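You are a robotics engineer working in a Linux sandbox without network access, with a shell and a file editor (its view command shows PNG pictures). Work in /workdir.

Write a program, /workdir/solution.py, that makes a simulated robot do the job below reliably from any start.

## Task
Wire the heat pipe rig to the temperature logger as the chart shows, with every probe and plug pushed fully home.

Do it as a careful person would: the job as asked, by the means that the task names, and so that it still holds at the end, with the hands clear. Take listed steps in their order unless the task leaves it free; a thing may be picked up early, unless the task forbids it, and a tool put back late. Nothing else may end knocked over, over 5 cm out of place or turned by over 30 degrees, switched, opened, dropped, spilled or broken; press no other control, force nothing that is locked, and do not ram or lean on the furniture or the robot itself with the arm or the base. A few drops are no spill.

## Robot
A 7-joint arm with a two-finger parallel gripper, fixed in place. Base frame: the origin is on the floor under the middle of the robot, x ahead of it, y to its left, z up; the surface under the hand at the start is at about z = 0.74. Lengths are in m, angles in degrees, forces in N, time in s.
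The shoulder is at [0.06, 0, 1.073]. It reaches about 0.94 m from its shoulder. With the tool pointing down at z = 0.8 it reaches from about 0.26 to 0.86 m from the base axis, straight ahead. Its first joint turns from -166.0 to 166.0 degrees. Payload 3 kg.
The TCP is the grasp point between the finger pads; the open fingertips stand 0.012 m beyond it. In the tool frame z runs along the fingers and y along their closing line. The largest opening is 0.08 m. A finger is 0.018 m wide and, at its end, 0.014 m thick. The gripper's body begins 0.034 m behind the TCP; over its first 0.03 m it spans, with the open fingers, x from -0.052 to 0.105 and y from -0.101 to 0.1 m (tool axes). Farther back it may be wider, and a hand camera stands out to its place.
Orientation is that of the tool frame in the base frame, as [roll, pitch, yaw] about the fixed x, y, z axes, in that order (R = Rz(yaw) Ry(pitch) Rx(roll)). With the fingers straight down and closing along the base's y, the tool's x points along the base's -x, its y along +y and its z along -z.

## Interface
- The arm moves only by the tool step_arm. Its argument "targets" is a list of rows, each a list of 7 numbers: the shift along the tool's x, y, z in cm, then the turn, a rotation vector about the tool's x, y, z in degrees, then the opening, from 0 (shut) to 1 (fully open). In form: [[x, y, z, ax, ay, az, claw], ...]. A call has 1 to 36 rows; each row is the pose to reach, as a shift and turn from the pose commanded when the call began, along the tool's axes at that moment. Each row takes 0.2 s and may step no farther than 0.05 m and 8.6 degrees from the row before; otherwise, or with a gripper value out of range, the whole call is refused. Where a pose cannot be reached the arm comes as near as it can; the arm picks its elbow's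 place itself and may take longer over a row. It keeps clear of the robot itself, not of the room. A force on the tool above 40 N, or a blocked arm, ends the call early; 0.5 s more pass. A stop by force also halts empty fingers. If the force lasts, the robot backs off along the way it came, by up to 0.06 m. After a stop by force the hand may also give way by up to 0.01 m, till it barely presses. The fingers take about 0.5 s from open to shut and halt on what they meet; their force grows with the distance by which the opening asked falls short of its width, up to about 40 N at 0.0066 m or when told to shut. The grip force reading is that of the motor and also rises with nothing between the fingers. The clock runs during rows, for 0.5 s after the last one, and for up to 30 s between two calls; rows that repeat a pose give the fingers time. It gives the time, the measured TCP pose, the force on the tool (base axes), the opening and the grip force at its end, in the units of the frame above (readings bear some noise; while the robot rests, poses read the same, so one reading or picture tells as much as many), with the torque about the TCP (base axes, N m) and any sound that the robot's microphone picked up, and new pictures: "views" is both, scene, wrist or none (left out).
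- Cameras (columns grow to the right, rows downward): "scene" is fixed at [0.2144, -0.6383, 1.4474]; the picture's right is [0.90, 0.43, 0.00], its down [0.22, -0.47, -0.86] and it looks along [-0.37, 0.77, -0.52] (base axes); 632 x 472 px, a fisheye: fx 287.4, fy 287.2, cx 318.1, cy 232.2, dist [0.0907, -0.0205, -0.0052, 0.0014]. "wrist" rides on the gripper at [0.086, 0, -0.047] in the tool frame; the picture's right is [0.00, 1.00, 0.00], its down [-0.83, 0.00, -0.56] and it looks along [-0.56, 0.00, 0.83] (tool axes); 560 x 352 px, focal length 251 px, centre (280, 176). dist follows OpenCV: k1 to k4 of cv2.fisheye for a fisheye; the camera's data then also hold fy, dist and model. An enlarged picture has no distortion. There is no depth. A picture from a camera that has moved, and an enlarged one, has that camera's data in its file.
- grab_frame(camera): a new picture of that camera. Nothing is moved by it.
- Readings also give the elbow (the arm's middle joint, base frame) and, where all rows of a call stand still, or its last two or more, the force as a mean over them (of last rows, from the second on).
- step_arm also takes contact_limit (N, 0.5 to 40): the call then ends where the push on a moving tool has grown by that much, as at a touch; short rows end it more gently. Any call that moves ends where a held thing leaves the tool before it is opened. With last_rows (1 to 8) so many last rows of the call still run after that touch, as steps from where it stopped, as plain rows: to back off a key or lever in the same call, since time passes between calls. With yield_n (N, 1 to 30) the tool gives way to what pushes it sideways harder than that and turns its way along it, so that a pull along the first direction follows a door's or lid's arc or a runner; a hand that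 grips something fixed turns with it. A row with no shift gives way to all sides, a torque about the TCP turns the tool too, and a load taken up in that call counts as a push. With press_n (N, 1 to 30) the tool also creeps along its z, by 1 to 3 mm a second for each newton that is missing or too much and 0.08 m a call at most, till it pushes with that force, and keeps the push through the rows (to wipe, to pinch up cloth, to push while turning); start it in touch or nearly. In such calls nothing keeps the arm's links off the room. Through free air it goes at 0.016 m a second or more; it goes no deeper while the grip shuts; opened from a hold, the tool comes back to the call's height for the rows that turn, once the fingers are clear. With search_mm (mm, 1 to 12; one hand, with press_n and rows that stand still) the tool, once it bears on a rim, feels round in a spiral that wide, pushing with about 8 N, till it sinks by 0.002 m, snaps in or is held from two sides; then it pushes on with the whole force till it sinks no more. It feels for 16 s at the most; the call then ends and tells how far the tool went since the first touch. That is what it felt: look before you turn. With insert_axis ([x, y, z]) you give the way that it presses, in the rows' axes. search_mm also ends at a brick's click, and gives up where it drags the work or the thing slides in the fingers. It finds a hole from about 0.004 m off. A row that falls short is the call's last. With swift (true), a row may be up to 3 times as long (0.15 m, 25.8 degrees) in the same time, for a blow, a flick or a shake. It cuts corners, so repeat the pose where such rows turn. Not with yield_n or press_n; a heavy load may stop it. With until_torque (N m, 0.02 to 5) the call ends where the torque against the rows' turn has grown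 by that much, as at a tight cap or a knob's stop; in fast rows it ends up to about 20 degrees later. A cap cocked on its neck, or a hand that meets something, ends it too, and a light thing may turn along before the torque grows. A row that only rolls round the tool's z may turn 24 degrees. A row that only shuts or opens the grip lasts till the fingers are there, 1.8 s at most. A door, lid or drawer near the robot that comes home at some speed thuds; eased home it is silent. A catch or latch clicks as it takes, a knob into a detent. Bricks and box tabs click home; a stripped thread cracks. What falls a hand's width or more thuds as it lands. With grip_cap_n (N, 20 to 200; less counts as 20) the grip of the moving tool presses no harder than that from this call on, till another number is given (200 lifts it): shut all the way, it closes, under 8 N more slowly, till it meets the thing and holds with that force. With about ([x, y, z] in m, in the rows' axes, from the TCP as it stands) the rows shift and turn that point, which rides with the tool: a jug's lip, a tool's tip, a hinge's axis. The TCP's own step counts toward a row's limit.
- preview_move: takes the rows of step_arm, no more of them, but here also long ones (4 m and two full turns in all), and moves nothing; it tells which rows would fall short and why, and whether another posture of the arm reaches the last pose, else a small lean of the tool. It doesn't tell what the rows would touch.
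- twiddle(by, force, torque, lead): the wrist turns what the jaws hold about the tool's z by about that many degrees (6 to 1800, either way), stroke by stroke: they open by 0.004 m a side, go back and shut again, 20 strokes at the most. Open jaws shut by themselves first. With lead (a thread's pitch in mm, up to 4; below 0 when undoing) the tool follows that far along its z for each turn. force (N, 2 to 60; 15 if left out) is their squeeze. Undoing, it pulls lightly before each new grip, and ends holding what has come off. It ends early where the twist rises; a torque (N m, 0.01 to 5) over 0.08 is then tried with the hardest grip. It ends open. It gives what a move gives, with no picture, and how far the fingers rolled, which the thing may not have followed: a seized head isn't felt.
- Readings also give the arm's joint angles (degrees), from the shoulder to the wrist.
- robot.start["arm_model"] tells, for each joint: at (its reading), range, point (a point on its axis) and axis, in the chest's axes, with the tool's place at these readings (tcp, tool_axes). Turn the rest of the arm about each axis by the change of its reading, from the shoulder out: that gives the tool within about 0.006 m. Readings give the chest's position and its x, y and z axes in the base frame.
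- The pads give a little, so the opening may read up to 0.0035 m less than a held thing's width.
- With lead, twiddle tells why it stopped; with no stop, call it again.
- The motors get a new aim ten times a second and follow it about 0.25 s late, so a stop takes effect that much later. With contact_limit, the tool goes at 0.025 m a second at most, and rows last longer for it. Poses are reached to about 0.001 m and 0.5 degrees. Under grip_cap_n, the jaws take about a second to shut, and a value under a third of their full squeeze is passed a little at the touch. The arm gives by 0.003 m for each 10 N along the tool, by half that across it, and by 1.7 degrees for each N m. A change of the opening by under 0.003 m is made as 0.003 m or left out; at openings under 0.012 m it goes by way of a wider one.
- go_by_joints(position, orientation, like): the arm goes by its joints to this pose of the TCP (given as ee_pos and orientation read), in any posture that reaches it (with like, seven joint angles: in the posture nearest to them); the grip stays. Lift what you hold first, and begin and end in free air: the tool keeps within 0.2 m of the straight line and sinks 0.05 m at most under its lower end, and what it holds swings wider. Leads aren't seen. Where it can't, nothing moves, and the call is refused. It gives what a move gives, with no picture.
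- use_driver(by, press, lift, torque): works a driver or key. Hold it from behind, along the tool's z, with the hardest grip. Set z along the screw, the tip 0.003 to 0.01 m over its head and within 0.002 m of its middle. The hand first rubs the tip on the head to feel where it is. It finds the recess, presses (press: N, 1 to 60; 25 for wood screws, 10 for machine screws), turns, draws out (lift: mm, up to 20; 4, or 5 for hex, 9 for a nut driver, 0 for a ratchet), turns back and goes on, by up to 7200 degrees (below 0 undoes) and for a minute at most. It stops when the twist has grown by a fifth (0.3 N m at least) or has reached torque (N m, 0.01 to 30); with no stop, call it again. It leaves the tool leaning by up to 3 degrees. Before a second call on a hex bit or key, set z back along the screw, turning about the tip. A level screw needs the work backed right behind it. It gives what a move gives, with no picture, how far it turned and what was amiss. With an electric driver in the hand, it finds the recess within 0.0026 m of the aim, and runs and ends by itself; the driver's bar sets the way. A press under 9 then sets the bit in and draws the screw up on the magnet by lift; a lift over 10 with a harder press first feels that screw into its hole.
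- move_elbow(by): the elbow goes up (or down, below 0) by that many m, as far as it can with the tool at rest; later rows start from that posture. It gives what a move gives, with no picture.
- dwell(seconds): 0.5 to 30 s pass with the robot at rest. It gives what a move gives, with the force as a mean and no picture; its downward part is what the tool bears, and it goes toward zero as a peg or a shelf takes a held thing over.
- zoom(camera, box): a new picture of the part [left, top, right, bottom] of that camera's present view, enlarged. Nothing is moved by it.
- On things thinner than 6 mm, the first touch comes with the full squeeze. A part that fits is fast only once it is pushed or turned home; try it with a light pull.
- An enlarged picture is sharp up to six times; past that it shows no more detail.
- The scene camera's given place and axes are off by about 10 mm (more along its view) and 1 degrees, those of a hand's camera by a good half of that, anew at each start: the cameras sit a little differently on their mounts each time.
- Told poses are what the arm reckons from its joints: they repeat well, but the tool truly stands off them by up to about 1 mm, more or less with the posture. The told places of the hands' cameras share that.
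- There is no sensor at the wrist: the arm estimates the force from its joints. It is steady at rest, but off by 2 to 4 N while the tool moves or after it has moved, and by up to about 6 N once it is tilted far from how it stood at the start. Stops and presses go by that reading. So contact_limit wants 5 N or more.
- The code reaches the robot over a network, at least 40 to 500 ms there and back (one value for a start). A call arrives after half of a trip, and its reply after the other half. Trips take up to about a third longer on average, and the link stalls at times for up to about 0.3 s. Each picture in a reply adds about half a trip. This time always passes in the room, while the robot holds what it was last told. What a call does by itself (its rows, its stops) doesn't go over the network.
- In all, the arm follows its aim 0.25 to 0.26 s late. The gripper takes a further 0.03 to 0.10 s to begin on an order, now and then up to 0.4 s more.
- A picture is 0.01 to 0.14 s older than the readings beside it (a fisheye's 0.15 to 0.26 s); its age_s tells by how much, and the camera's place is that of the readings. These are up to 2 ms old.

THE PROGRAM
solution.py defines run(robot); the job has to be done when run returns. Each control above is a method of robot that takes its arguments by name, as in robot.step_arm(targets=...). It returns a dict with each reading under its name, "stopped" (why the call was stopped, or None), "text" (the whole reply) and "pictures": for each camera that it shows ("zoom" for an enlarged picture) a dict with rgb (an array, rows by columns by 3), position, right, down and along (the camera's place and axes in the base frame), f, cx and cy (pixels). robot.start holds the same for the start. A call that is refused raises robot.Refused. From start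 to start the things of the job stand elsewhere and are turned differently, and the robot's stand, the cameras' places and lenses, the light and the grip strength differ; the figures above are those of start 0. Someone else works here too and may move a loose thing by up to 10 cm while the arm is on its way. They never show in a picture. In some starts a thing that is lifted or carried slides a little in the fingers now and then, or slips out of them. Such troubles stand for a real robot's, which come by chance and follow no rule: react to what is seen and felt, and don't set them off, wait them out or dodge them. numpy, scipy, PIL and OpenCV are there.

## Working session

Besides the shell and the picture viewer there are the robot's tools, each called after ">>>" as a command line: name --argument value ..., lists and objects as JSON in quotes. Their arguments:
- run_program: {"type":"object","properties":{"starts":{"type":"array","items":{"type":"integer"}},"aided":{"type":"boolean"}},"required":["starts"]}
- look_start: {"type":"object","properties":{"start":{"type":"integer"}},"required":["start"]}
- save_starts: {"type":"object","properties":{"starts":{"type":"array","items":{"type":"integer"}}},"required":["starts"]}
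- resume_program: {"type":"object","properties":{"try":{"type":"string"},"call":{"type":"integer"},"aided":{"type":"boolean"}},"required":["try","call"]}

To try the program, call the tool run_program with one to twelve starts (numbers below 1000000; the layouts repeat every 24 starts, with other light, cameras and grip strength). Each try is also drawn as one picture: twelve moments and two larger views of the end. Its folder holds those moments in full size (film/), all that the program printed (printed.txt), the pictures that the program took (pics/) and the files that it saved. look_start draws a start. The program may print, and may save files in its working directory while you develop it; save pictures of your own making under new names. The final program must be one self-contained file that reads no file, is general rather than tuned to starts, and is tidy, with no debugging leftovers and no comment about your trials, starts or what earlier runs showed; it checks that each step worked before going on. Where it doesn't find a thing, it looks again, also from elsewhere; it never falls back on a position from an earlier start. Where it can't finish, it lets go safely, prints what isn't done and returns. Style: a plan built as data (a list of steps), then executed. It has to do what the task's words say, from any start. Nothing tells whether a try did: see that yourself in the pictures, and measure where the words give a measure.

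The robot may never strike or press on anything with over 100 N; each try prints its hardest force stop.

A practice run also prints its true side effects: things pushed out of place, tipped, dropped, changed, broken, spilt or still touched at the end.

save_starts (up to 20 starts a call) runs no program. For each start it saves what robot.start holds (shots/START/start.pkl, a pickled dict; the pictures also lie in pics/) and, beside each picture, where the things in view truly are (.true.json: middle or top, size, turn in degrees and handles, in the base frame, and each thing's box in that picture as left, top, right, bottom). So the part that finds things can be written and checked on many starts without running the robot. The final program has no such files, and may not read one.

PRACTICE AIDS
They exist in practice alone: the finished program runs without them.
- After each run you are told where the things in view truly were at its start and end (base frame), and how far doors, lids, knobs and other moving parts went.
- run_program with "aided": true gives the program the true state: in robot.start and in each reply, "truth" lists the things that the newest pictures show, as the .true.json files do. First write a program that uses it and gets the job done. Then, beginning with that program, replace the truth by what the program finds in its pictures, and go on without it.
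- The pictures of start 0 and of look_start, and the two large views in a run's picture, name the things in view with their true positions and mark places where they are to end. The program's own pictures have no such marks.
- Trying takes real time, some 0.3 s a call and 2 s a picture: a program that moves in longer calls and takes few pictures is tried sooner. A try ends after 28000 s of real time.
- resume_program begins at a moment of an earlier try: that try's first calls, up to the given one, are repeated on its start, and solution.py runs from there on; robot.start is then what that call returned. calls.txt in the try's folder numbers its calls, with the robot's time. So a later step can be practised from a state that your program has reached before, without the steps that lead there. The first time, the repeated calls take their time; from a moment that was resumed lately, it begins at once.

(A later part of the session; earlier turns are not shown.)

>>> run_program --starts '[2,3,13,4,7,8,16,17,18,19,20,21]' --aided true

```text
start 2: the program did not end by itself; ended at 452 s after 289 calls; force stops 1, the hardest at 42 N; side effects: none; picture: runs/015_start2/film.png
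truly, at the start (base frame, m): heater lead middle [0.683, 0.245, 0.743]; red plug middle [0.509, 0.438, 0.748], turned 42.0 degrees; red plug middle [0.856, 0.051, 0.748], turned -138.0 degrees; thermocouple lead middle [0.66, 0.171, 0.743]; steel probe middle [0.459, 0.339, 0.748], turned 54.0 degrees; yellow plug middle [0.85, -0.009, 0.748], turned -134.0 degrees; thermocouple lead middle [0.601, 0.264, 0.743]; steel probe middle [0.403, 0.435, 0.748], turned 48.0 degrees; yellow plug middle [0.79, 0.084, 0.748], turned -148.0 degrees; thermocouple lead middle [0.612, 0.113, 0.743]; steel probe middle [0.422, 0.293, 0.748], turned 48.0 degrees; yellow plug middle [0.801, -0.068, 0.748], turned -134.0 degrees; thermocouple lead middle [0.501, 0.206, 0.743]; steel probe middle [0.347, 0.417, 0.748], turned 36.0 degrees; yellow plug middle [0.656, -0.006, 0.748], turned -144.0 degrees
truly, at the end (base frame, m): heater lead middle [0.582, 0.269, 0.756]; red plug middle [0.526, 0.463, 0.782], turned -45.0 degrees; red plug middle [0.777, 0.212, 0.782], turned -45.0 degrees; thermocouple lead middle [0.627, 0.202, 0.757]; steel probe middle [0.606, 0.387, 0.782], turned -45.0 degrees; yellow plug middle [0.815, 0.178, 0.782], turned -45.0 degrees; thermocouple lead middle [0.649, 0.23, 0.764]; steel probe middle [0.567, 0.426, 0.782], turned -45.0 degrees; yellow plug middle [0.85, 0.143, 0.782], turned -45.0 degrees; thermocouple lead middle [0.719, 0.146, 0.766]; steel probe middle [0.645, 0.348, 0.782], turned -45.0 degrees; yellow plug middle [0.921, 0.072, 0.782], turned -45.0 degrees; thermocouple lead middle [0.562, 0.126, 0.751]; steel probe middle [0.684, 0.309, 0.782], turned -45.0 degrees; yellow plug middle [0.666, -0.017, 0.748], turned -100.0 degrees
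The chart reads: HEATER to SUPPLY, A to CH 2, B to CH 1, C to CH 4, D to CH 3
moved red plug -90 0 0.0 [0.24  0.073] [0.24 0.16]
moved red plug 90 0 0.0 [-0.265  0.044] [-0.31   0.161]
HEATER miss [ 0.6  0.  -0.5] 5.0 True -> 0.5 31 True 
SUPPLY miss [-0.6  0.2 -0.7] 23.0 True -> -0.6 25 True 
   costs [[90, 90, 90, 6], [2, 90, 27, 90], [90, 90, 3, 90], [90, 9, 90, 39], [90, 90, 90, 90]] [104. 107. 106. 100.   0.]
A miss [ 0.6  0.2 -0.5] 5.0 True -> 0.6 30 True 
   costs [[90, 6, 31, 90], [90, 90, 90, 3], [3, 90, 90, 27], [90, 90, 90, 90], [90, 90, 10, 90]] [129. 132. 132.   0. 145.]
moved yellow plug -90 0 0.0 [0.173 0.094] [0.173 0.16 ]
   costs [[32, 90, 7, 90], [90, 2, 90, 26], [90, 90, 90, 2], [90, 90, 90, 90], [10, 90, 90, 90]] [129. 133. 133.   0. 145.]
CH 2 miss [-0.7  0.5 -0.2] 23.0 True -> -0.7 24 True 
   costs [[90, 90, 2], [90, 5, 90], [3, 90, 26], [90, 90, 90]] [134. 129. 129.   0.]
B miss [5.  0.6 0.1] 5.0 False -> 0.5 29 True 
   costs [[90, 90, 3], [3, 90, 26], [90, 90, 90], [90, 5, 90]] [134. 128.   0. 150.]
CH 1 miss [ 4.4 -0.2 -0.8] 23.0 False -> 0.3 27 True 
   costs [[3, 27], [90, 2], [90, 90]] [132. 132.   0.]
C miss [ 1.1  0.4 -1.1] 5.0 True -> 1.0 28 True 
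   costs [[90, 2], [90, 90], [5, 90]] [131.   0. 150.]
CH 4 miss [ 4.   0.6 -1.1] 33.0 False -> 0.6 5 True 
   costs [[3], [90]] [132.   0.]
D miss [ 0.9  0.5 -0.4] 5.0 True -> 0.8 31 True

start 3: the program ran to its end; ended at 726 s after 464 calls; force stops 1, the hardest at 47 N; side effects: none; picture: runs/015_start3/film.png
truly, at the start (base frame, m): heater lead middle [0.666, 0.197, 0.743]; red plug middle [0.456, 0.351, 0.748], turned 59.0 degrees; red plug middle [0.874, 0.042, 0.748], turned -126.0 degrees; thermocouple lead middle [0.555, 0.243, 0.744]; steel probe middle [0.341, 0.391, 0.748], turned 55.0 degrees; yellow plug middle [0.76, 0.083, 0.748], turned -131.0 degrees; thermocouple lead middle [0.491, 0.212, 0.744]; steel probe middle [0.276, 0.363, 0.748], turned 55.0 degrees; yellow plug middle [0.705, 0.062, 0.748], turned -128.0 degrees; thermocouple lead middle [0.539, 0.234, 0.743]; steel probe middle [0.401, 0.455, 0.748], turned 33.0 degrees; yellow plug middle [0.677, 0.012, 0.748], turned -142.0 degrees; thermocouple lead middle [0.524, 0.084, 0.743]; steel probe middle [0.332, 0.263, 0.748], turned 47.0 degrees; yellow plug middle [0.715, -0.095, 0.748], turned -133.0 degrees
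truly, at the end (base frame, m): heater lead middle [0.593, 0.265, 0.757]; red plug middle [0.527, 0.463, 0.782], turned -45.0 degrees; red plug middle [0.777, 0.211, 0.782], turned -45.0 degrees; thermocouple lead middle [0.649, 0.226, 0.763]; steel probe middle [0.567, 0.426, 0.782], turned -45.0 degrees; yellow plug middle [0.85, 0.143, 0.782], turned -45.0 degrees; thermocouple lead middle [0.718, 0.15, 0.762]; steel probe middle [0.645, 0.348, 0.782], turned -45.0 degrees; yellow plug middle [0.921, 0.072, 0.782], turned -45.0 degrees; thermocouple lead middle [0.632, 0.21, 0.757]; steel probe middle [0.606, 0.387, 0.782], turned -45.0 degrees; yellow plug middle [0.815, 0.178, 0.782], turned -45.0 degrees; thermocouple lead middle [0.7, 0.121, 0.758]; steel probe middle [0.684, 0.309, 0.782], turned -45.0 degrees; yellow plug middle [0.885, 0.107, 0.782], turned -45.0 degrees
The chart reads: HEATER to SUPPLY, A to CH 2, B to CH 1, C to CH 4, D to CH 3
moved red plug -90 0 0.0 [0.262 0.068] [0.277 0.16 ]
HEATER miss [-0.2  0.5 -1.1] 5.0 True -> -0.2 27 True 
Trying again: the fingers met something beside the red plug.
Trying again: the fingers met something beside the red plug.
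Trying again: the fingers met something beside the red plug.
Trying again: the fingers met something beside the red plug.
Trying again: the fingers met something beside the cable.
moved red plug 180 -25 0.0 [0.165 0.153] [0.18  0.176]
SUPPLY miss [ 1.1 -0.1 -1.3] 23.0 False -> -2.0 21 True 
   costs [[15, 6, 7, 90], [90, 90, 90, 4], [5, 65, 6, 90], [12, 10, 4, 90]] [ 8. 98.  9.  8.]
moved steel probe 0 0 0.05 [-0.358  0.197] [-0.418  0.199]
   costs [[90, 90, 90, 3], [90, 6, 7, 90], [5, 34, 32, 90], [32, 11, 6, 90]] [125.   6.  52.   6.]
A miss [0.4 0.3 0.1] 5.0 True -> 0.2 31 True 
   costs [[90, 90, 90, 3], [14, 4, 5, 90], [34, 10, 5, 90], [7, 10, 12, 90]] [125.   7.   7.  39.]
moved yellow plug -90 5 0.0 [0.094 0.13 ] [0.184 0.16 ]
   costs [[5, 31, 6, 90], [90, 90, 90, 4], [12, 31, 5, 90], [14, 6, 8, 90]] [  8. 123.   8.  53.]
CH 2 miss [-1.   0.5 -1.2] 23.0 True -> -1.0 25 True 
   costs [[90, 90, 4], [5, 7, 90], [12, 5, 90]] [125.   8.   8.]
moved steel probe 0 0 0.05 [-0.361  0.109] [-0.436  0.159]
   costs [[5, 29, 90], [90, 90, 3], [31, 4, 90]] [ 51. 124.  51.]
B miss [ 0.1  0.2 -1.6] 5.0 True -> 0.1 27 True 
   costs [[31, 5, 90], [90, 90, 3], [45, 34, 90]] [ 64. 126.  64.]
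CH 1 miss [ 3.1  0.6 -0. ] 23.0 False -> -0.7 23 True 
   costs [[90, 3], [5, 90]] [125. 124.]
C miss [ 0.   0.4 -1.3] 5.0 True -> -0.1 28 True 
   costs [[2, 90], [90, 14]] [127. 116.]
moved yellow plug 180 0 0.0 [0.135 0.146] [0.15 0.16]
   costs [[90, 3], [13, 90]] [126. 142.]
CH 4 miss [-1.7  0.7 -0.5] 31.0 True -> -1.9 7 True 
   costs [[3]] [125.]
D miss [2.1 0.2 0.4] 5.0 False -> -0.4 22 True 
   costs [[6]] [149.]
CH 3 miss [-1.1 -0.3  0.1] 23.0 True -> -1.1 24 True 
HEATER:-0.1/0.69 A:-1.0/0.55 B:0.2/0.54 C:0.2/0.58 D:0.5/0.59 SUPPLY:0.2/0.73 CH 2:-0.4/0.76 CH 1:-1.0/0.73 CH 4:-0.7/0.78 CH 3:0.2/0.79 
All five leads are wired, with every end home.

start 13: the program ran to its end; ended at 660 s after 339 calls; force stops 1, the hardest at 51 N; side effects: none; picture: runs/015_start13/film.png
truly, at the start (base frame, m): heater lead middle [0.665, 0.218, 0.744]; red plug middle [0.47, 0.386, 0.748], turned 48.0 degrees; red plug middle [0.873, 0.064, 0.748], turned -127.0 degrees; thermocouple lead middle [0.61, 0.283, 0.743]; steel probe middle [0.453, 0.492, 0.748], turned 38.0 degrees; yellow plug middle [0.777, 0.088, 0.748], turned -126.0 degrees; thermocouple lead middle [0.703, 0.149, 0.745]; steel probe middle [0.566, 0.37, 0.748], turned 28.0 degrees; yellow plug middle [0.849, -0.068, 0.748], turned -147.0 degrees; thermocouple lead middle [0.599, 0.102, 0.744]; steel probe middle [0.417, 0.289, 0.748], turned 43.0 degrees; yellow plug middle [0.775, -0.091, 0.748], turned -137.0 degrees; thermocouple lead middle [0.546, 0.16, 0.743]; steel probe middle [0.392, 0.36, 0.748], turned 53.0 degrees; yellow plug middle [0.699, -0.046, 0.748], turned -141.0 degrees
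truly, at the end (base frame, m): heater lead middle [0.582, 0.268, 0.756]; red plug middle [0.527, 0.463, 0.782], turned -45.0 degrees; red plug middle [0.778, 0.212, 0.782], turned -45.0 degrees; thermocouple lead middle [0.65, 0.226, 0.756]; steel probe middle [0.567, 0.425, 0.782], turned -44.0 degrees; yellow plug middle [0.85, 0.143, 0.782], turned -45.0 degrees; thermocouple lead middle [0.622, 0.224, 0.756]; steel probe middle [0.606, 0.387, 0.782], turned -45.0 degrees; yellow plug middle [0.815, 0.178, 0.782], turned -45.0 degrees; thermocouple lead middle [0.701, 0.144, 0.757]; steel probe middle [0.684, 0.309, 0.782], turned -45.0 degrees; yellow plug middle [0.885, 0.107, 0.782], turned -45.0 degrees; thermocouple lead middle [0.718, 0.146, 0.76]; steel probe middle [0.645, 0.348, 0.782], turned -45.0 degrees; yellow plug middle [0.92, 0.072, 0.782], turned -45.0 degrees
The chart reads: HEATER to SUPPLY, A to CH 2, B to CH 1, C to CH 4, D to CH 3
moved steel probe 90 0 0.0 [-0.187  0.053] [-0.292  0.224]
moved red plug -90 0 0.0 [0.244 0.051] [0.274 0.16 ]
moved steel probe 90 0 0.0 [-0.351  0.046] [-0.366  0.16 ]
HEATER miss [-2.   0.9 -0.8] 5.0 True -> -2.1 29 True 
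SUPPLY miss [-0.3  1.1 -1.3] 23.0 True -> -0.2 28 True 
   costs [[7, 33, 90, 90], [29, 29, 31, 4], [31, 6, 10, 32], [39, 18, 7, 36]] [50. 52. 15. 15.]
A miss [-0.5  0.8  0.2] 5.0 True -> -0.7 30 True 
   costs [[31, 12, 6, 33], [35, 7, 21, 38], [29, 32, 30, 5], [13, 90, 40, 90]] [20. 20. 77. 77.]
CH 2 miss [ 0.4  1.2 -1.3] 23.0 True -> 0.4 30 True 
   costs [[6, 35, 11], [31, 3, 32], [13, 32, 7], [90, 90, 90]] [ 62. 105.  62.   0.]
B miss [-0.8  1.  -0.4] 5.0 True -> -0.9 29 True 
   costs [[30, 90, 3], [7, 24, 37], [27, 13, 90]] [108.  82.  82.]
CH 1 miss [-1.1  1.1 -0.2] 23.0 True -> -1.2 26 True 
   costs [[5, 35], [31, 3]] [107. 107.]
C miss [-3.2  1.  -1. ] 5.0 True -> -3.3 29 True 
   costs [[37, 3, 36], [7, 16, 20]] [58. 13.]
moved yellow plug 0 10 0.05 [0.217 0.251] [0.247 0.176]
   costs [[16, 4], [7, 9]] [39. 39.]
CH 4 miss [ 4.2  1.7 -0.4] 31.0 False -> -0.5 2 True 
   costs [[4]] [105.]
D miss [ 3.2  1.  -0.3] 5.0 False -> -0.7 23 True 
   costs [[10, 30]] [20.]
CH 3 miss [-1.2  1.1 -0.2] 23.0 True -> -1.2 30 True 
HEATER:-0.4/0.74 A:-0.1/0.57 B:0.2/0.56 C:-0.4/0.57 D:-0.4/0.55 SUPPLY:-1.0/0.75 CH 2:-0.7/0.79 CH 1:-0.7/0.78 CH 4:-0.7/0.79 CH 3:-1.0/0.78 
All five leads are wired, with every end home.

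start 4: the program ran to its end; ended at 563 s after 348 calls; force stops 0; side effects: none; picture: runs/015_start4/film.png
truly, at the start (base frame, m): heater lead middle [0.653, 0.313, 0.743]; red plug middle [0.466, 0.493, 0.748], turned 46.0 degrees; red plug middle [0.84, 0.132, 0.748], turned -134.0 degrees; thermocouple lead middle [0.665, 0.182, 0.743]; steel probe middle [0.49, 0.377, 0.748], turned 42.0 degrees; yellow plug middle [0.84, -0.013, 0.748], turned -138.0 degrees; thermocouple lead middle [0.529, 0.269, 0.743]; steel probe middle [0.378, 0.483, 0.748], turned 35.0 degrees; yellow plug middle [0.681, 0.055, 0.748], turned -145.0 degrees; thermocouple lead middle [0.542, 0.152, 0.743]; steel probe middle [0.361, 0.341, 0.748], turned 44.0 degrees; yellow plug middle [0.724, -0.037, 0.748], turned -136.0 degrees; thermocouple lead middle [0.567, 0.062, 0.743]; steel probe middle [0.388, 0.254, 0.748], turned 43.0 degrees; yellow plug middle [0.746, -0.129, 0.748], turned -137.0 degrees
truly, at the end (base frame, m): heater lead middle [0.554, 0.294, 0.755]; red plug middle [0.491, 0.498, 0.781], turned -44.0 degrees; red plug middle [0.742, 0.248, 0.782], turned -45.0 degrees; thermocouple lead middle [0.618, 0.264, 0.756]; steel probe middle [0.532, 0.461, 0.782], turned -45.0 degrees; yellow plug middle [0.815, 0.178, 0.782], turned -44.0 degrees; thermocouple lead middle [0.593, 0.237, 0.756]; steel probe middle [0.57, 0.422, 0.782], turned -45.0 degrees; yellow plug middle [0.779, 0.214, 0.782], turned -45.0 degrees; thermocouple lead middle [0.684, 0.182, 0.764]; steel probe middle [0.609, 0.383, 0.782], turned -45.0 degrees; yellow plug middle [0.885, 0.108, 0.782], turned -45.0 degrees; thermocouple lead middle [0.664,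 0.157, 0.758]; steel probe middle [0.648, 0.345, 0.782], turned -45.0 degrees; yellow plug middle [0.85, 0.143, 0.782], turned -45.0 degrees
The chart reads: HEATER to SUPPLY, A to CH 2, B to CH 1, C to CH 4, D to CH 3
solution.py:693: RuntimeWarning: invalid value encountered in log
  light = np.log(rgb + 25)
moved red plug 90 0 0.0 [-0.298  0.036] [-0.298  0.161]
moved red plug -90 0 0.0 [0.195 0.03 ] [0.24  0.168]
HEATER miss [ 0.7 -0.5 -1.1] 5.0 True -> 0.4 23 True 
moved red plug -90 0 0.0 [0.157 0.166] [0.202 0.16 ]
SUPPLY miss [-1.3 -0.2 -1.5] 23.0 False -> -3.0 19 True 
   costs [[90, 90, 90, 4], [5, 90, 51, 39], [90, 56, 31, 90]] [86. 71. 25.]
moved steel probe 90 0 0.0 [-0.194  0.101] [-0.209  0.169]
   costs [[90, 3, 90, 74], [90, 90, 90, 6], [90, 41, 7, 30], [56, 28, 90, 90], [90, 90, 90, 90]] [ 33. 126.  99.  28.   0.]
A miss [ 1.9 -0.7 -0.7] 5.0 True -> 1.6 34 True 
   costs [[2, 67, 90, 90], [90, 90, 41, 7], [90, 3, 90, 76], [90, 90, 90, 90], [59, 25, 90, 90], [90, 90, 7, 22]] [59. 75. 59.  0.  0. 75.]
CH 2 miss [-0.9 -0.2 -0.1] 23.0 True -> -0.8 21 True 
   costs [[90, 3, 69], [90, 90, 7], [90, 90, 90], [56, 28, 90]] [ 84. 126.   0.  25.]
B miss [-0.8 -0.6 -0.5] 5.0 True -> -0.9 26 True 
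   costs [[3, 67, 90], [90, 3, 63], [90, 90, 90], [90, 37, 13]] [109. 109.   0. 109.]
CH 1 miss [ 2.4 -0.6 -0.1] 23.0 False -> -1.1 21 True 
   costs [[90, 3], [90, 90], [56, 90]] [135.   0.  24.]
C miss [ 4.2 -0.7 -0. ] 5.0 False -> 1.0 30 True 
   costs [[3, 61], [90, 90], [61, 90], [90, 5]] [ 91.   0.   0. 150.]
CH 4 miss [-2.2 -0.5 -0.6] 23.0 True -> -2.2 26 True 
   costs [[3], [90]] [126.   0.]
D miss [ 0.9 -0.6 -0.3] 5.0 True -> 0.7 29 True 
   costs [[90], [5]] [  0. 150.]
CH 3 miss [-0.7 -0.4 -1. ] 23.0 True -> -1.8 16 True 
HEATER:0.2/0.67 A:-1.0/0.57 B:0.8/0.61 C:-0.1/0.55 D:0.2/0.57 SUPPLY:-1.0/0.79 CH 2:-0.4/0.77 CH 1:-0.7/0.80 CH 4:-0.4/0.80 CH 3:-0.4/0.81 
All five leads are wired, with every end home.

start 7: the program ran to its end; ended at 604 s after 328 calls; force stops 0; side effects: none; picture: runs/015_start7/film.png
truly, at the start (base frame, m): heater lead middle [0.609, 0.342, 0.743]; red plug middle [0.419, 0.519, 0.748], turned 47.0 degrees; red plug middle [0.799, 0.165, 0.748], turned -133.0 degrees; thermocouple lead middle [0.456, 0.336, 0.743]; yellow plug middle [0.674, 0.191, 0.748], turned -124.0 degrees; thermocouple lead middle [0.49, 0.26, 0.743]; steel probe middle [0.305, 0.445, 0.748], turned 43.0 degrees; yellow plug middle [0.677, 0.076, 0.748], turned -135.0 degrees; thermocouple lead middle [0.51, 0.174, 0.743]; steel probe middle [0.317, 0.352, 0.748], turned 47.0 degrees; yellow plug middle [0.702, -0.003, 0.748], turned -133.0 degrees; thermocouple lead middle [0.435, 0.185, 0.743]; steel probe middle [0.249, 0.37, 0.748], turned 45.0 degrees; yellow plug middle [0.621, 0.001, 0.748], turned -135.0 degrees
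truly, at the end (base frame, m): heater lead middle [0.476, 0.376, 0.755]; red plug middle [0.421, 0.569, 0.782], turned -45.0 degrees; red plug middle [0.671, 0.318, 0.782], turned -46.0 degrees; thermocouple lead middle [0.541, 0.331, 0.76]; steel probe middle [0.461, 0.532, 0.782], turned -45.0 degrees; yellow plug middle [0.744, 0.249, 0.782], turned -45.0 degrees; thermocouple lead middle [0.543, 0.31, 0.756]; steel probe middle [0.5, 0.493, 0.782], turned -45.0 degrees; yellow plug middle [0.709, 0.284, 0.782], turned -45.0 degrees; thermocouple lead middle [0.614, 0.253, 0.764]; steel probe middle [0.539, 0.454, 0.782], turned -45.0 degrees; yellow plug middle [0.815, 0.178, 0.782], turned -45.0 degrees; thermocouple lead middle [0.594, 0.227, 0.758]; steel probe middle [0.578, 0.415, 0.782], turned -45.0 degrees; yellow plug middle [0.779, 0.213, 0.782], turned -45.0 degrees
The chart reads: HEATER to SUPPLY, A to CH 2, B to CH 1, C to CH 4, D to CH 3
moved red plug 90 0 0.0 [-0.246  0.052] [-0.276  0.158]
moved red plug -90 0 0.0 [0.227 0.038] [0.317 0.16 ]
HEATER miss [ 0.8  0.1 -0.8] 5.0 True -> 0.8 31 True 
SUPPLY miss [ 0.1 -0.9 -1.1] 23.0 False -> -0.9 23 True 
   costs [[3, 90, 90, 90], [90, 90, 90, 3], [90, 31, 8, 90], [90, 90, 90, 90]] [87. 87. 23.  0.]
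A miss [5.6 0.  0.3] 5.0 False -> 1.3 30 True 
   costs [[90, 4, 90, 90], [4, 90, 27, 59], [90, 55, 90, 3], [90, 90, 90, 90], [90, 90, 8, 90]] [129. 103. 128.   0. 131.]
moved yellow plug -90 0 0.0 [0.151 0.106] [0.151 0.16 ]
   costs [[90, 27, 3, 59], [3, 90, 90, 90], [54, 90, 90, 3], [90, 90, 90, 90], [90, 8, 90, 90]] [131. 130. 127.   0. 147.]
CH 2 miss [ 4.   0.1 -0.6] 23.0 False -> 0.6 31 True 
   costs [[56, 90, 3], [2, 90, 90], [90, 6, 64], [90, 90, 90]] [129. 129.  99.   0.]
B miss [ 1.1  0.  -0.2] 5.0 True -> 0.8 31 True 
   costs [[90, 90, 4], [90, 3, 90], [90, 90, 90], [8, 90, 90]] [128. 125.   0. 147.]
CH 1 miss [ 0.3 -0.2 -0.3] 23.0 True -> 0.1 28 True 
   costs [[3, 90], [90, 3], [90, 90]] [130. 128.   0.]
C miss [-0.  0. -1.] 5.0 True -> -0.3 27 True 
   costs [[3, 90], [90, 90], [90, 5]] [132.   0. 150.]
CH 4 miss [ 2.6 -0.2 -1. ] 23.0 False -> -1.1 23 True 
   costs [[3], [90]] [129.   0.]
D miss [ 5.5  0.  -2. ] 5.0 False -> 1.3 29 True 
   costs [[90], [5]] [  0. 150.]
CH 3 miss [-0.9  0.  -0.1] 23.0 True -> -1.0 28 True 
HEATER:-0.1/0.65 A:-0.7/0.53 B:-1.0/0.51 C:0.2/0.51 D:-1.0/0.54 SUPPLY:-0.1/0.75 CH 2:-0.4/0.79 CH 1:-0.7/0.78 CH 4:-0.7/0.79 CH 3:-0.1/0.80 
All five leads are wired, with every end home.

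start 8: the program ran to its end; ended at 745 s after 338 calls; force stops 0; side effects: none; picture: runs/015_start8/film.png
truly, at the start (base frame, m): heater lead middle [0.566, 0.401, 0.743]; red plug middle [0.733, 0.204, 0.748], turned -143.0 degrees; thermocouple lead middle [0.603, 0.226, 0.743]; yellow plug middle [0.794, 0.046, 0.748], turned -133.0 degrees; thermocouple lead middle [0.656, 0.242, 0.743]; yellow plug middle [0.842, 0.057, 0.748], turned -137.0 degrees; thermocouple lead middle [0.575, 0.156, 0.743]; yellow plug middle [0.767, -0.021, 0.748], turned -133.0 degrees; thermocouple lead middle [0.496, 0.123, 0.743]; yellow plug middle [0.67, -0.073, 0.748], turned -138.0 degrees
truly, at the end (base frame, m): heater lead middle [0.509, 0.341, 0.757]; red plug middle [0.456, 0.534, 0.782], turned -45.0 degrees; red plug middle [0.707, 0.283, 0.782], turned -45.0 degrees; thermocouple lead middle [0.581, 0.299, 0.756]; steel probe middle [0.496, 0.496, 0.782], turned -44.0 degrees; yellow plug middle [0.779, 0.214, 0.782], turned -45.0 degrees; thermocouple lead middle [0.559, 0.27, 0.756]; steel probe middle [0.535, 0.458, 0.782], turned -45.0 degrees; yellow plug middle [0.744, 0.249, 0.782], turned -45.0 degrees; thermocouple lead middle [0.649, 0.217, 0.764]; steel probe middle [0.574, 0.419, 0.782], turned -45.0 degrees; yellow plug middle [0.85, 0.143, 0.782], turned -45.0 degrees; thermocouple lead middle [0.629, 0.192, 0.758]; steel probe middle [0.613, 0.38, 0.782], turned -45.0 degrees; yellow plug middle [0.815, 0.178, 0.782], turned -45.0 degrees
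The chart reads: HEATER to SUPPLY, A to CH 2, B to CH 1, C to CH 4, D to CH 3
moved yellow plug -90 0 0.0 [0.327 0.078] [0.402 0.16 ]
moved steel probe 90 0 0.0 [-0.098  0.071] [-0.128  0.175]
moved red plug -90 0 0.0 [0.148 0.052] [0.133 0.168]
moved red plug 90 0 0.0 [-0.363  0.028] [-0.378  0.159]
HEATER miss [ 3.4 -0.9 -0.9] 5.0 False -> 1.3 31 True 
SUPPLY miss [-1.5 -0.6 -0.7] 23.0 True -> -1.4 25 True 
   costs [[90, 90, 3, 42], [3, 90, 90, 90], [90, 8, 90, 90], [90, 90, 39, 5]] [ 72. 105. 100.  72.]
A miss [ 5.7 -0.5  0.5] 5.0 False -> 1.0 30 True 
   costs [[90, 42, 39, 6], [90, 90, 3, 42], [3, 90, 90, 90], [90, 90, 90, 90], [90, 7, 90, 90]] [123. 123. 128.   0. 123.]
CH 2 miss [ 3.3 -0.5 -0.2] 23.0 False -> -0.7 21 True 
   costs [[90, 39, 5], [90, 4, 42], [3, 90, 90], [90, 90, 90]] [123. 123. 129.   0.]
B miss [ 1.4 -0.4 -0.7] 5.0 True -> 0.9 30 True 
   costs [[56, 90, 4], [90, 3, 90], [90, 90, 90], [6, 90, 37]] [108. 129.   0. 108.]
CH 1 miss [ 2.7 -1.  -0.5] 23.0 False -> -1.0 21 True 
   costs [[90, 5], [3, 90], [90, 90]] [130. 130.   0.]
C miss [ 0.9 -0.6 -0.7] 5.0 True -> 0.5 29 True 
   costs [[3, 90], [90, 5]] [129. 150.]
CH 4 miss [-1.9 -0.7 -0.8] 23.0 True -> -1.6 24 True 
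   costs [[3]] [129.]
D miss [ 5.6 -0.6 -0.3] 5.0 False -> 0.8 30 True 
   costs [[90], [5]] [  0. 150.]
CH 3 miss [ 2.5 -0.7 -0.7] 23.0 False -> -2.0 21 True 
HEATER:-0.7/0.76 A:-1.0/0.60 B:0.2/0.66 C:1.1/0.60 D:0.2/0.60 SUPPLY:-1.0/0.78 CH 2:-0.7/0.81 CH 1:-0.7/0.81 CH 4:-1.0/0.80 CH 3:-0.7/0.82 
All five leads are wired, with every end home.

start 16: the program ran to its end; ended at 610 s after 317 calls; force stops 0; side effects: none; picture: runs/015_start16/film.png
truly, at the start (base frame, m): heater lead middle [0.685, 0.342, 0.743]; red plug middle [0.5, 0.524, 0.748], turned 45.0 degrees; red plug middle [0.87, 0.159, 0.748], turned -135.0 degrees; thermocouple lead middle [0.554, 0.371, 0.743]; steel probe middle [0.374, 0.561, 0.748], turned 43.0 degrees; yellow plug middle [0.735, 0.181, 0.748], turned -137.0 degrees; thermocouple lead middle [0.648, 0.221, 0.743]; steel probe middle [0.443, 0.384, 0.748], turned 52.0 degrees; yellow plug middle [0.854, 0.059, 0.748], turned -128.0 degrees; thermocouple lead middle [0.443, 0.257, 0.743]; steel probe middle [0.257, 0.422, 0.748], turned 26.0 degrees; yellow plug middle [0.664, 0.129, 0.748], turned -137.0 degrees; thermocouple lead middle [0.492, 0.239, 0.744]; steel probe middle [0.341, 0.451, 0.748], turned 37.0 degrees; yellow plug middle [0.655, 0.037, 0.748], turned -139.0 degrees
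truly, at the end (base frame, m): heater lead middle [0.546, 0.375, 0.756]; red plug middle [0.491, 0.569, 0.782], turned -45.0 degrees; red plug middle [0.742, 0.318, 0.782], turned -45.0 degrees; thermocouple lead middle [0.614, 0.333, 0.763]; steel probe middle [0.532, 0.532, 0.782], turned -44.0 degrees; yellow plug middle [0.815, 0.249, 0.782], turned -45.0 degrees; thermocouple lead middle [0.594, 0.306, 0.756]; steel probe middle [0.57, 0.493, 0.782], turned -45.0 degrees; yellow plug middle [0.779, 0.284, 0.782], turned -45.0 degrees; thermocouple lead middle [0.666, 0.228, 0.758]; steel probe middle [0.648, 0.415, 0.782], turned -45.0 degrees; yellow plug middle [0.85, 0.214, 0.782], turned -45.0 degrees; thermocouple lead middle [0.683, 0.252, 0.764]; steel probe middle [0.609, 0.454, 0.782], turned -45.0 degrees; yellow plug middle [0.885, 0.178, 0.782], turned -45.0 degrees
The chart reads: HEATER to SUPPLY, A to CH 2, B to CH 1, C to CH 4, D to CH 3
solution.py:693: RuntimeWarning: invalid value encountered in log
  light = np.log(rgb + 25)
moved red plug 90 0 0.0 [-0.246  0.041] [-0.246  0.162]
moved red plug -90 0 0.0 [0.247 0.039] [0.277 0.16 ]
HEATER miss [ 1.3  0.8 -0.7] 5.0 False -> -1.0 23 True 
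SUPPLY miss [-0.6  1.  -0.1] 23.0 True -> -0.7 26 True 
   costs [[90, 51, 90, 5], [90, 5, 90, 90], [4, 90, 33, 90], [32, 90, 5, 90]] [108. 106.  57.  57.]
moved steel probe 90 0 0.0 [-0.358  0.103] [-0.373  0.162]
   costs [[7, 90, 90, 90], [51, 90, 3, 90], [90, 4, 90, 34], [90, 34, 90, 5]] [108. 134. 108. 108.]
A miss [-0.3  0.7 -0.7] 5.0 True -> -1.9 24 True 
   costs [[90, 51, 90, 5], [4, 90, 33, 90], [34, 90, 5, 90], [90, 11, 90, 90]] [131. 108. 108. 144.]
CH 2 miss [ 1.2  1.1 -0.6] 23.0 True -> 0.6 31 True 
   costs [[90, 90, 5], [4, 33, 90], [34, 5, 90]] [132. 108. 108.]
B miss [-0.2  1.  -0.7] 5.0 True -> -2.0 22 True 
   costs [[33, 90, 5], [3, 90, 33], [90, 6, 90]] [107. 107. 124.]
CH 1 miss [0.3 1.  0.4] 23.0 True -> 0.3 28 True 
   costs [[4, 34], [34, 6]] [108. 108.]
C miss [ 1.1  0.7 -0.3] 5.0 True -> -1.3 24 True 
   costs [[33, 4], [6, 20]] [93. 93.]
CH 4 miss [ 1.9  0.9 -0.3] 23.0 True -> -0.4 31 True 
   costs [[4]] [129.]
D miss [ 2.   0.8 -0.4] 5.0 True -> -0.9 24 True 
   costs [[9]] [146.]
CH 3 miss [ 0.4  1.  -0. ] 23.0 True -> 0.2 28 True 
HEATER:-0.4/0.76 A:0.2/0.56 B:0.2/0.63 C:1.1/0.55 D:0.2/0.55 SUPPLY:-0.1/0.79 CH 2:0.5/0.81 CH 1:0.2/0.82 CH 4:-0.1/0.81 CH 3:0.2/0.82 
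All five leads are wired, with every end home.

start 17: the program ran to its end; ended at 549 s after 343 calls; force stops 0; side effects: none; picture: runs/015_start17/film.png
truly, at the start (base frame, m): heater lead middle [0.483, 0.316, 0.744]; red plug middle [0.671, 0.137, 0.748], turned -130.0 degrees; thermocouple lead middle [0.546, 0.352, 0.743]; yellow plug middle [0.71, 0.148, 0.748], turned -141.0 degrees; thermocouple lead middle [0.559, 0.242, 0.743]; steel probe middle [0.383, 0.436, 0.748], turned 42.0 degrees; yellow plug middle [0.736, 0.049, 0.748], turned -138.0 degrees; thermocouple lead middle [0.419, 0.261, 0.744]; steel probe middle [0.214, 0.424, 0.748], turned 47.0 degrees; yellow plug middle [0.62, 0.093, 0.748], turned -137.0 degrees; thermocouple lead middle [0.425, 0.256, 0.743]; steel probe middle [0.269, 0.464, 0.748], turned 37.0 degrees; yellow plug middle [0.585, 0.051, 0.748], turned -139.0 degrees
truly, at the end (base frame, m): heater lead middle [0.512, 0.338, 0.756]; red plug middle [0.456, 0.534, 0.782], turned -45.0 degrees; red plug middle [0.707, 0.283, 0.782], turned -45.0 degrees; thermocouple lead middle [0.583, 0.301, 0.756]; steel probe middle [0.496, 0.496, 0.782], turned -45.0 degrees; yellow plug middle [0.779, 0.214, 0.782], turned -45.0 degrees; thermocouple lead middle [0.561, 0.27, 0.756]; steel probe middle [0.535, 0.458, 0.782], turned -45.0 degrees; yellow plug middle [0.744, 0.249, 0.782], turned -45.0 degrees; thermocouple lead middle [0.62, 0.234, 0.765]; steel probe middle [0.613, 0.38, 0.782], turned -45.0 degrees; yellow plug middle [0.814, 0.178, 0.782], turned -45.0 degrees; thermocouple lead middle [0.65, 0.225, 0.763]; steel probe middle [0.574, 0.419, 0.782], turned -44.0 degrees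; yellow plug middle [0.85, 0.143, 0.782], turned -45.0 degrees
The chart reads: HEATER to SUPPLY, A to CH 2, B to CH 1, C to CH 4, D to CH 3
moved steel probe 90 0 0.0 [-0.349  0.053] [-0.409  0.161]
HEATER miss [-1.  -0.  -1.8] 5.0 True -> -0.8 28 True 
SUPPLY miss [-4.3  0.6 -0.8] 23.0 True -> -4.2 25 True 
   costs [[90, 31, 8, 90], [7, 90, 90, 3], [90, 6, 90, 90], [4, 90, 90, 7], [90, 90, 90, 90]] [105.   6. 105.   6.   0.]
A miss [-0.2 -0.  -0.1] 5.0 True -> -0.5 27 True 
   costs [[90, 90, 6, 3], [32, 6, 90, 90], [32, 90, 4, 7], [90, 90, 90, 90], [11, 90, 90, 90]] [  6. 127.   6.   0. 132.]
moved yellow plug -90 0 0.0 [0.116 0.101] [0.206 0.2  ]
   costs [[40, 90, 31, 6], [4, 6, 30, 90], [6, 3, 31, 90], [25, 90, 7, 20]] [88.  6.  6. 70.]
CH 2 miss [-0.9  0.7  0. ] 23.0 True -> -0.9 26 True 
   costs [[90, 7, 90], [7, 90, 4], [3, 90, 7], [90, 90, 90]] [128.   7.   7.   0.]
moved steel probe 90 0 0.0 [-0.262  0.135] [-0.262  0.161]
   costs [[7, 90, 4], [90, 5, 90], [4, 90, 7], [90, 90, 90]] [  7. 130.   7.   0.]
B miss [ 0.1  0.1 -0.2] 5.0 True -> -0.1 30 True 
   costs [[7, 3, 90], [3, 7, 90], [90, 90, 90], [90, 86, 6]] [  7.   7.   0. 149.]
CH 1 miss [-1.2  0.8 -0.4] 23.0 True -> -1.2 25 True 
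   costs [[7, 4], [3, 6], [90, 90]] [6. 6. 0.]
moved steel probe 0 0 0.05 [-0.363  0.198] [-0.408  0.161]
   costs [[30, 5], [4, 29], [90, 90]] [51. 51.  0.]
C miss [ 3.4  0.2 -0.8] 5.0 False -> 0.0 24 True 
   costs [[29, 3], [90, 90], [19, 23]] [56.  0. 56.]
CH 4 miss [-0.9  0.6  0. ] 23.0 True -> -1.0 28 True 
   costs [[5], [90]] [102.   0.]
D miss [ 1.4  0.2 -1.9] 5.0 True -> -0.2 24 True 
   costs [[90], [29]] [  0. 101.]
CH 3 miss [2.  0.6 0.1] 23.0 False -> 1.8 28 False -> -5.1 22 True 
HEATER:-0.7/0.73 A:-0.4/0.52 B:0.2/0.47 C:-0.4/0.47 D:-0.7/0.42 SUPPLY:-0.4/0.71 CH 2:-0.4/0.77 CH 1:-0.4/0.76 CH 4:-0.4/0.76 CH 3:-0.7/0.77 
All five leads are wired, with every end home.

start 18: the program did not end by itself; ended at 107 s after 67 calls; force stops 0; side effects: none; picture: runs/015_start18/film.png
truly, at the start (base frame, m): heater lead middle [0.591, 0.305, 0.743]; red plug middle [0.403, 0.484, 0.748], turned 46.0 degrees; red plug middle [0.78, 0.126, 0.748], turned -134.0 degrees; thermocouple lead middle [0.603, 0.365, 0.743]; steel probe middle [0.422, 0.555, 0.748], turned 44.0 degrees; yellow plug middle [0.784, 0.176, 0.748], turned -136.0 degrees; thermocouple lead middle [0.473, 0.303, 0.743]; steel probe middle [0.305, 0.504, 0.748], turned 40.0 degrees; yellow plug middle [0.641, 0.103, 0.748], turned -140.0 degrees; thermocouple lead middle [0.576, 0.226, 0.743]; steel probe middle [0.409, 0.428, 0.748], turned 32.0 degrees; yellow plug middle [0.761, 0.04, 0.748], turned -135.0 degrees; thermocouple lead middle [0.577, 0.101, 0.743]; steel probe middle [0.361, 0.25, 0.748], turned 55.0 degrees; yellow plug middle [0.792, -0.048, 0.748], turned -125.0 degrees
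truly, at the end (base frame, m): heater lead middle [0.501, 0.234, 0.747]; red plug middle [0.329, 0.429, 0.748], turned 45.0 degrees; red plug middle [0.691, 0.062, 0.75], turned -116.0 degrees; thermocouple lead middle [0.603, 0.365, 0.743]; steel probe middle [0.422, 0.555, 0.748], turned 44.0 degrees; yellow plug middle [0.784, 0.176, 0.748], turned -136.0 degrees; thermocouple lead middle [0.474, 0.303, 0.743]; steel probe middle [0.305, 0.504, 0.748], turned 41.0 degrees; yellow plug middle [0.642, 0.102, 0.748], turned -140.0 degrees; thermocouple lead middle [0.576, 0.226, 0.743]; steel probe middle [0.409, 0.428, 0.748], turned 32.0 degrees; yellow plug middle [0.761, 0.04, 0.748], turned -135.0 degrees; thermocouple lead middle [0.577, 0.101, 0.743]; steel probe middle [0.361, 0.25, 0.748], turned 55.0 degrees; yellow plug middle [0.792, -0.048, 0.748], turned -125.0 degrees
The chart reads: HEATER to SUPPLY, A to CH 2, B to CH 1, C to CH 4, D to CH 3
moved red plug 90 0 0.0 [-0.285  0.086] [-0.315  0.183]
moved red plug -90 0 0.0 [0.187 0.079] [0.217 0.184]

start 19: the program did not end by itself; ended at 106 s after 65 calls; force stops 0; side effects: none; picture: runs/015_start19/film.png
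truly, at the start (base frame, m): heater lead middle [0.613, 0.309, 0.743]; red plug middle [0.409, 0.47, 0.748], turned 52.0 degrees; red plug middle [0.817, 0.147, 0.748], turned -128.0 degrees; thermocouple lead middle [0.466, 0.318, 0.743]; steel probe middle [0.266, 0.488, 0.748], turned 50.0 degrees; yellow plug middle [0.665, 0.148, 0.748], turned -130.0 degrees; thermocouple lead middle [0.655, 0.204, 0.743]; steel probe middle [0.472, 0.392, 0.748], turned 44.0 degrees; yellow plug middle [0.838, 0.016, 0.748], turned -136.0 degrees; thermocouple lead middle [0.414, 0.232, 0.743]; steel probe middle [0.221, 0.407, 0.748], turned 50.0 degrees; yellow plug middle [0.592, 0.039, 0.748], turned -140.0 degrees; thermocouple lead middle [0.543, 0.126, 0.744]; steel probe middle [0.328, 0.276, 0.748], turned 48.0 degrees; yellow plug middle [0.763, -0.017, 0.748], turned -125.0 degrees
truly, at the end (base frame, m): heater lead middle [0.531, 0.247, 0.744]; red plug middle [0.352, 0.435, 0.748], turned 45.0 degrees; red plug middle [0.718, 0.068, 0.748], turned -132.0 degrees; thermocouple lead middle [0.466, 0.318, 0.743]; steel probe middle [0.266, 0.488, 0.748], turned 50.0 degrees; yellow plug middle [0.665, 0.148, 0.748], turned -130.0 degrees; thermocouple lead middle [0.655, 0.204, 0.743]; steel probe middle [0.472, 0.392, 0.748], turned 44.0 degrees; yellow plug middle [0.838, 0.016, 0.748], turned -136.0 degrees; thermocouple lead middle [0.414, 0.232, 0.743]; steel probe middle [0.221, 0.407, 0.748], turned 50.0 degrees; yellow plug middle [0.592, 0.039, 0.748], turned -140.0 degrees; thermocouple lead middle [0.543, 0.126, 0.744]; steel probe middle [0.328, 0.276, 0.748], turned 48.0 degrees; yellow plug middle [0.763, -0.017, 0.748], turned -125.0 degrees
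The chart reads: HEATER to SUPPLY, A to CH 2, B to CH 1, C to CH 4, D to CH 3
moved red plug -90 0 0.0 [0.245 0.034] [0.26 0.16]
moved red plug 90 0 0.0 [-0.243  0.09 ] [-0.288  0.16 ]

start 20: the program ran to its end; ended at 811 s after 467 calls; force stops 1, the hardest at 41 N; side effects: none; picture: runs/015_start20/film.png
truly, at the start (base frame, m): heater lead middle [0.165, 0.578, 0.743]; red plug middle [-0.093, 0.556, 0.748], turned 96.0 degrees; red plug middle [0.422, 0.609, 0.748], turned -84.0 degrees; thermocouple lead middle [0.247, 0.588, 0.744]; steel probe middle [-0.01, 0.628, 0.748], turned 89.0 degrees; yellow plug middle [0.502, 0.536, 0.748], turned -97.0 degrees; thermocouple lead middle [0.342, 0.563, 0.743]; steel probe middle [0.088, 0.507, 0.748], turned 99.0 degrees; yellow plug middle [0.599, 0.613, 0.748], turned -84.0 degrees; thermocouple lead middle [0.332, 0.471, 0.743]; steel probe middle [0.075, 0.42, 0.748], turned 101.0 degrees; yellow plug middle [0.589, 0.522, 0.748], turned -79.0 degrees; thermocouple lead middle [0.162, 0.427, 0.743]; steel probe middle [-0.096, 0.474, 0.748], turned 80.0 degrees; yellow plug middle [0.42, 0.38, 0.748], turned -100.0 degrees
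truly, at the end (base frame, m): heater lead middle [0.17, 0.552, 0.755]; red plug middle [-0.005, 0.65, 0.782], turned 0.0 degrees; red plug middle [0.35, 0.65, 0.782], turned 0.0 degrees; thermocouple lead middle [0.248, 0.58, 0.76]; steel probe middle [0.05, 0.652, 0.782], turned 0.0 degrees; yellow plug middle [0.45, 0.652, 0.782], turned 0.0 degrees; thermocouple lead middle [0.304, 0.572, 0.767]; steel probe middle [0.105, 0.651, 0.782], turned 0.0 degrees; yellow plug middle [0.4, 0.652, 0.782], turned 0.0 degrees; thermocouple lead middle [0.355, 0.566, 0.758]; steel probe middle [0.16, 0.652, 0.782], turned 0.0 degrees; yellow plug middle [0.55, 0.652, 0.782], turned 0.0 degrees; thermocouple lead middle [0.359, 0.531, 0.758]; steel probe middle [0.215, 0.652, 0.782], turned 0.0 degrees; yellow plug middle [0.5, 0.652, 0.782], turned 0.0 degrees
ed steel probe 90 5 0.0 [-0.282  0.04 ] [-0.327  0.161]
HEATER miss [ 0.8 -0.5 -0.7] 5.0 True -> 0.8 26 True 
SUPPLY miss [-2.6 -0.1 -0.5] 23.0 True -> -2.6 24 True 
   costs [[90, 5, 90, 90], [4, 90, 28, 31], [90, 90, 3, 90], [29, 27, 90, 4], [90, 90, 90, 90]] [107.  52. 102.  52.   0.]
A miss [ 1.6 -0.4 -0.2] 5.0 True -> 1.4 29 True 
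   costs [[4, 90, 28, 31], [90, 90, 3, 90], [31, 29, 90, 5], [90, 90, 90, 90], [90, 6, 90, 90]] [103. 127. 103.   0. 149.]
CH 2 miss [-0.4 -0.4 -0.6] 23.0 True -> -0.4 25 True 
   costs [[90, 3, 90], [3, 28, 30], [30, 90, 5], [90, 90, 90]] [127. 102. 102.   0.]
B miss [-0.2 -0.4 -0.6] 5.0 True -> -0.2 26 True 
   costs [[27, 20, 9], [3, 90, 90], [90, 90, 90], [90, 7, 9]] [ 14. 128.   0.  14.]
moved yellow plug -90 0 0.05 [0.277 0.157] [0.322 0.2  ]
   costs [[29, 7], [4, 90], [90, 10]] [ 0. 47. 20.]
Trying again: the fingers met something beside the yellow plug.
   costs [[27, 7, 15], [3, 90, 90], [90, 90, 90], [90, 9, 10]] [  8. 127.   0.   8.]
moved yellow plug -90 0 0.05 [0.284 0.155] [0.329 0.192]
   costs [[28, 6], [3, 90], [90, 11]] [ 0. 48. 19.]
moved yellow plug -90 10 0.0 [0.3   0.147] [0.315 0.184]
   costs [[3, 27, 6], [90, 3, 90], [90, 90, 90], [10, 90, 8]] [  5. 125.   0.   5.]
Trying again: the fingers met something beside the yellow plug.
   costs [[4, 28, 6], [90, 3, 90], [90, 90, 90], [90, 90, 90], [10, 90, 8]] [  4. 128.   0.   0.   4.]
moved yellow plug -90 0 0.05 [0.301 0.158] [0.361 0.16 ]
Trying again: the arm was held up (stopped in row 7: the force on the tool passed its limit at 41 N (the readings are from after the stop); the commanded pose is now the measured one).
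   costs [[5, 28, 7], [90, 3, 90], [90, 90, 90], [11, 90, 10]] [  4. 127.   0.   4.]
moved yellow plug -90 0 0.0 [0.302 0.16 ] [0.302 0.176]
   costs [[4, 28, 8], [90, 4, 90], [90, 90, 90], [11, 90, 8]] [  7. 127.   0.   7.]
CH 1 miss [ 0.  -0.4  0.5] 23.0 True -> 0.0 25 True 
   costs [[4, 28], [90, 3], [90, 90]] [103. 127.   0.]
C miss [ 1.5 -0.4 -0.9] 5.0 True -> 1.5 29 True 
   costs [[90, 3], [90, 90], [7, 90]] [127.   0. 148.]
CH 4 miss [-1.  -0.3 -0.4] 23.0 True -> -1.0 25 True 
   costs [[3], [90]] [125.   0.]
D miss [ 2.7 -0.2  0.2] 5.0 True -> 2.5 34 True 
   costs [[90], [9]] [  0. 146.]
CH 3 miss [-1.1 -0.3 -0.2] 23.0 True -> -1.1 26 True 
HEATER:-0.1/0.76 A:-0.1/0.60 B:-1.0/0.63 C:0.2/0.55 D:-0.1/0.56 SUPPLY:-0.1/0.75 CH 2:-0.1/0.81 CH 1:-0.1/0.79 CH 4:-0.1/0.81 CH 3:-0.1/0.82 
All five leads are wired, with every end home.

start 21: the program ran to its end; ended at 1789 s after 1104 calls; force stops 1, the hardest at 42 N; side effects: none; picture: runs/015_start21/film.png
truly, at the start (base frame, m): heater lead middle [0.61, 0.192, 0.744]; red plug middle [0.494, 0.408, 0.748], turned 17.0 degrees; red plug middle [0.79, 0.014, 0.748], turned -139.0 degrees; thermocouple lead middle [0.573, 0.276, 0.743]; steel probe middle [0.393, 0.458, 0.748], turned 37.0 degrees; yellow plug middle [0.754, 0.094, 0.748], turned -143.0 degrees; thermocouple lead middle [0.713, 0.232, 0.743]; steel probe middle [0.534, 0.424, 0.748], turned 43.0 degrees; yellow plug middle [0.891, 0.04, 0.748], turned -137.0 degrees; thermocouple lead middle [0.545, 0.18, 0.743]; steel probe middle [0.355, 0.36, 0.748], turned 47.0 degrees; yellow plug middle [0.736, 0.0, 0.748], turned -133.0 degrees; thermocouple lead middle [0.526, 0.09, 0.743]; steel probe middle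 [0.333, 0.267, 0.748], turned 47.0 degrees; yellow plug middle [0.719, -0.088, 0.748], turned -133.0 degrees
truly, at the end (base frame, m): heater lead middle [0.567, 0.296, 0.755]; red plug middle [0.49, 0.496, 0.781], turned -42.0 degrees; red plug middle [0.742, 0.247, 0.782], turned -45.0 degrees; thermocouple lead middle [0.615, 0.268, 0.754]; steel probe middle [0.532, 0.461, 0.782], turned -45.0 degrees; yellow plug middle [0.815, 0.178, 0.782], turned -45.0 degrees; thermocouple lead middle [0.59, 0.33, 0.761]; steel probe middle [0.472, 0.531, 0.764], turned 29.0 degrees; yellow plug middle [0.658, 0.088, 0.748], turned -159.0 degrees; thermocouple lead middle [0.525, 0.252, 0.748]; steel probe middle [0.534, 0.42, 0.752], turned 7.0 degrees; yellow plug middle [0.617, 0.047, 0.748], turned -133.0 degrees; thermocouple lead middle [0.529, 0.102, 0.743]; steel probe middle [0.342, 0.283, 0.748], turned 48.0 degrees; yellow plug middle [0.712, -0.084, 0.748], turned -135.0 degrees
he steel probe lies out of the hand's reach.
   costs [[46, 4, 90], [44, 70, 90]] [94. 42.]
Trying again: the steel probe lies out of the hand's reach.
   costs [[47, 4, 90], [43, 64, 90]] [90. 42.]
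Trying again: the steel probe lies out of the hand's reach.
   costs [[46, 4, 90], [45, 90, 90]] [107.  40.]
Trying again: the steel probe lies out of the hand's reach.
Could not wire D: D is not wired to CH 3.
HEATER:-0.7/0.48 A:0.5/0.56 SUPPLY:-0.7/0.77 CH 2:-0.4/0.81 
   costs [[48, 4, 90], [44, 64, 90]] [89. 43.]
Trying again: the steel probe lies out of the hand's reach.
   costs [[48, 4, 90], [44, 65, 90]] [89. 42.]
Trying again: the steel probe lies out of the hand's reach.
   costs [[48, 4, 90], [44, 90, 90]] [111.  43.]
Trying again: the steel probe lies out of the hand's reach.
   costs [[48, 4, 90], [44, 72, 90]] [97. 43.]
Trying again: the steel probe lies out of the hand's reach.
   costs [[48, 4, 90], [44, 65, 90]] [90. 42.]
Trying again: the steel probe lies out of the hand's reach.
   costs [[48, 5, 90], [44, 64, 90]] [88. 43.]
Trying again: the steel probe lies out of the hand's reach.
   costs [[5, 48, 90], [79, 43, 90]] [104.  44.]
moved steel probe 180 0 0.0 [-0.231  0.271] [-0.231  0.272]
   costs [[49, 4, 90], [44, 62, 90]] [111.  66.]
Trying again: the steel probe lies out of the hand's reach.
   costs [[49, 3, 90], [43, 61, 90]] [89. 43.]
Trying again: the steel probe lies out of the hand's reach.
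   costs [[50, 4, 90], [45, 64, 90]] [90. 41.]
Trying again: the steel probe lies out of the hand's reach.
   costs [[50, 4, 90], [43, 61, 90]] [89. 42.]
Trying again: the steel probe lies out of the hand's reach.
   costs [[50, 3, 90], [43, 62, 90]] [89. 42.]
Trying again: the steel probe lies out of the hand's reach.
   costs [[50, 4, 90], [44, 62, 90]] [90. 41.]
Trying again: the steel probe lies out of the hand's reach.
   costs [[50, 3, 90], [46, 64, 90]] [90. 40.]
moved steel probe 180 0 0.0 [-0.233  0.272] [-0.233  0.272]
   costs [[48, 3, 90], [46, 66, 64]] [112.  43.]
Trying again: the steel probe lies out of the hand's reach.
   costs [[49, 3, 90], [46, 65, 63]] [88. 17.]
Trying again: the steel probe lies out of the hand's reach.
   costs [[49, 4, 90], [45, 65, 64]] [88. 18.]
Trying again: the steel probe lies out of the hand's reach.
   costs [[4, 48, 90], [63, 44, 90]] [88. 43.]
Trying again: the steel probe lies out of the hand's reach.
Could not check the wiring: B is not wired to CH 1.
Not done: B to CH 1, C to CH 4, D to CH 3.
```

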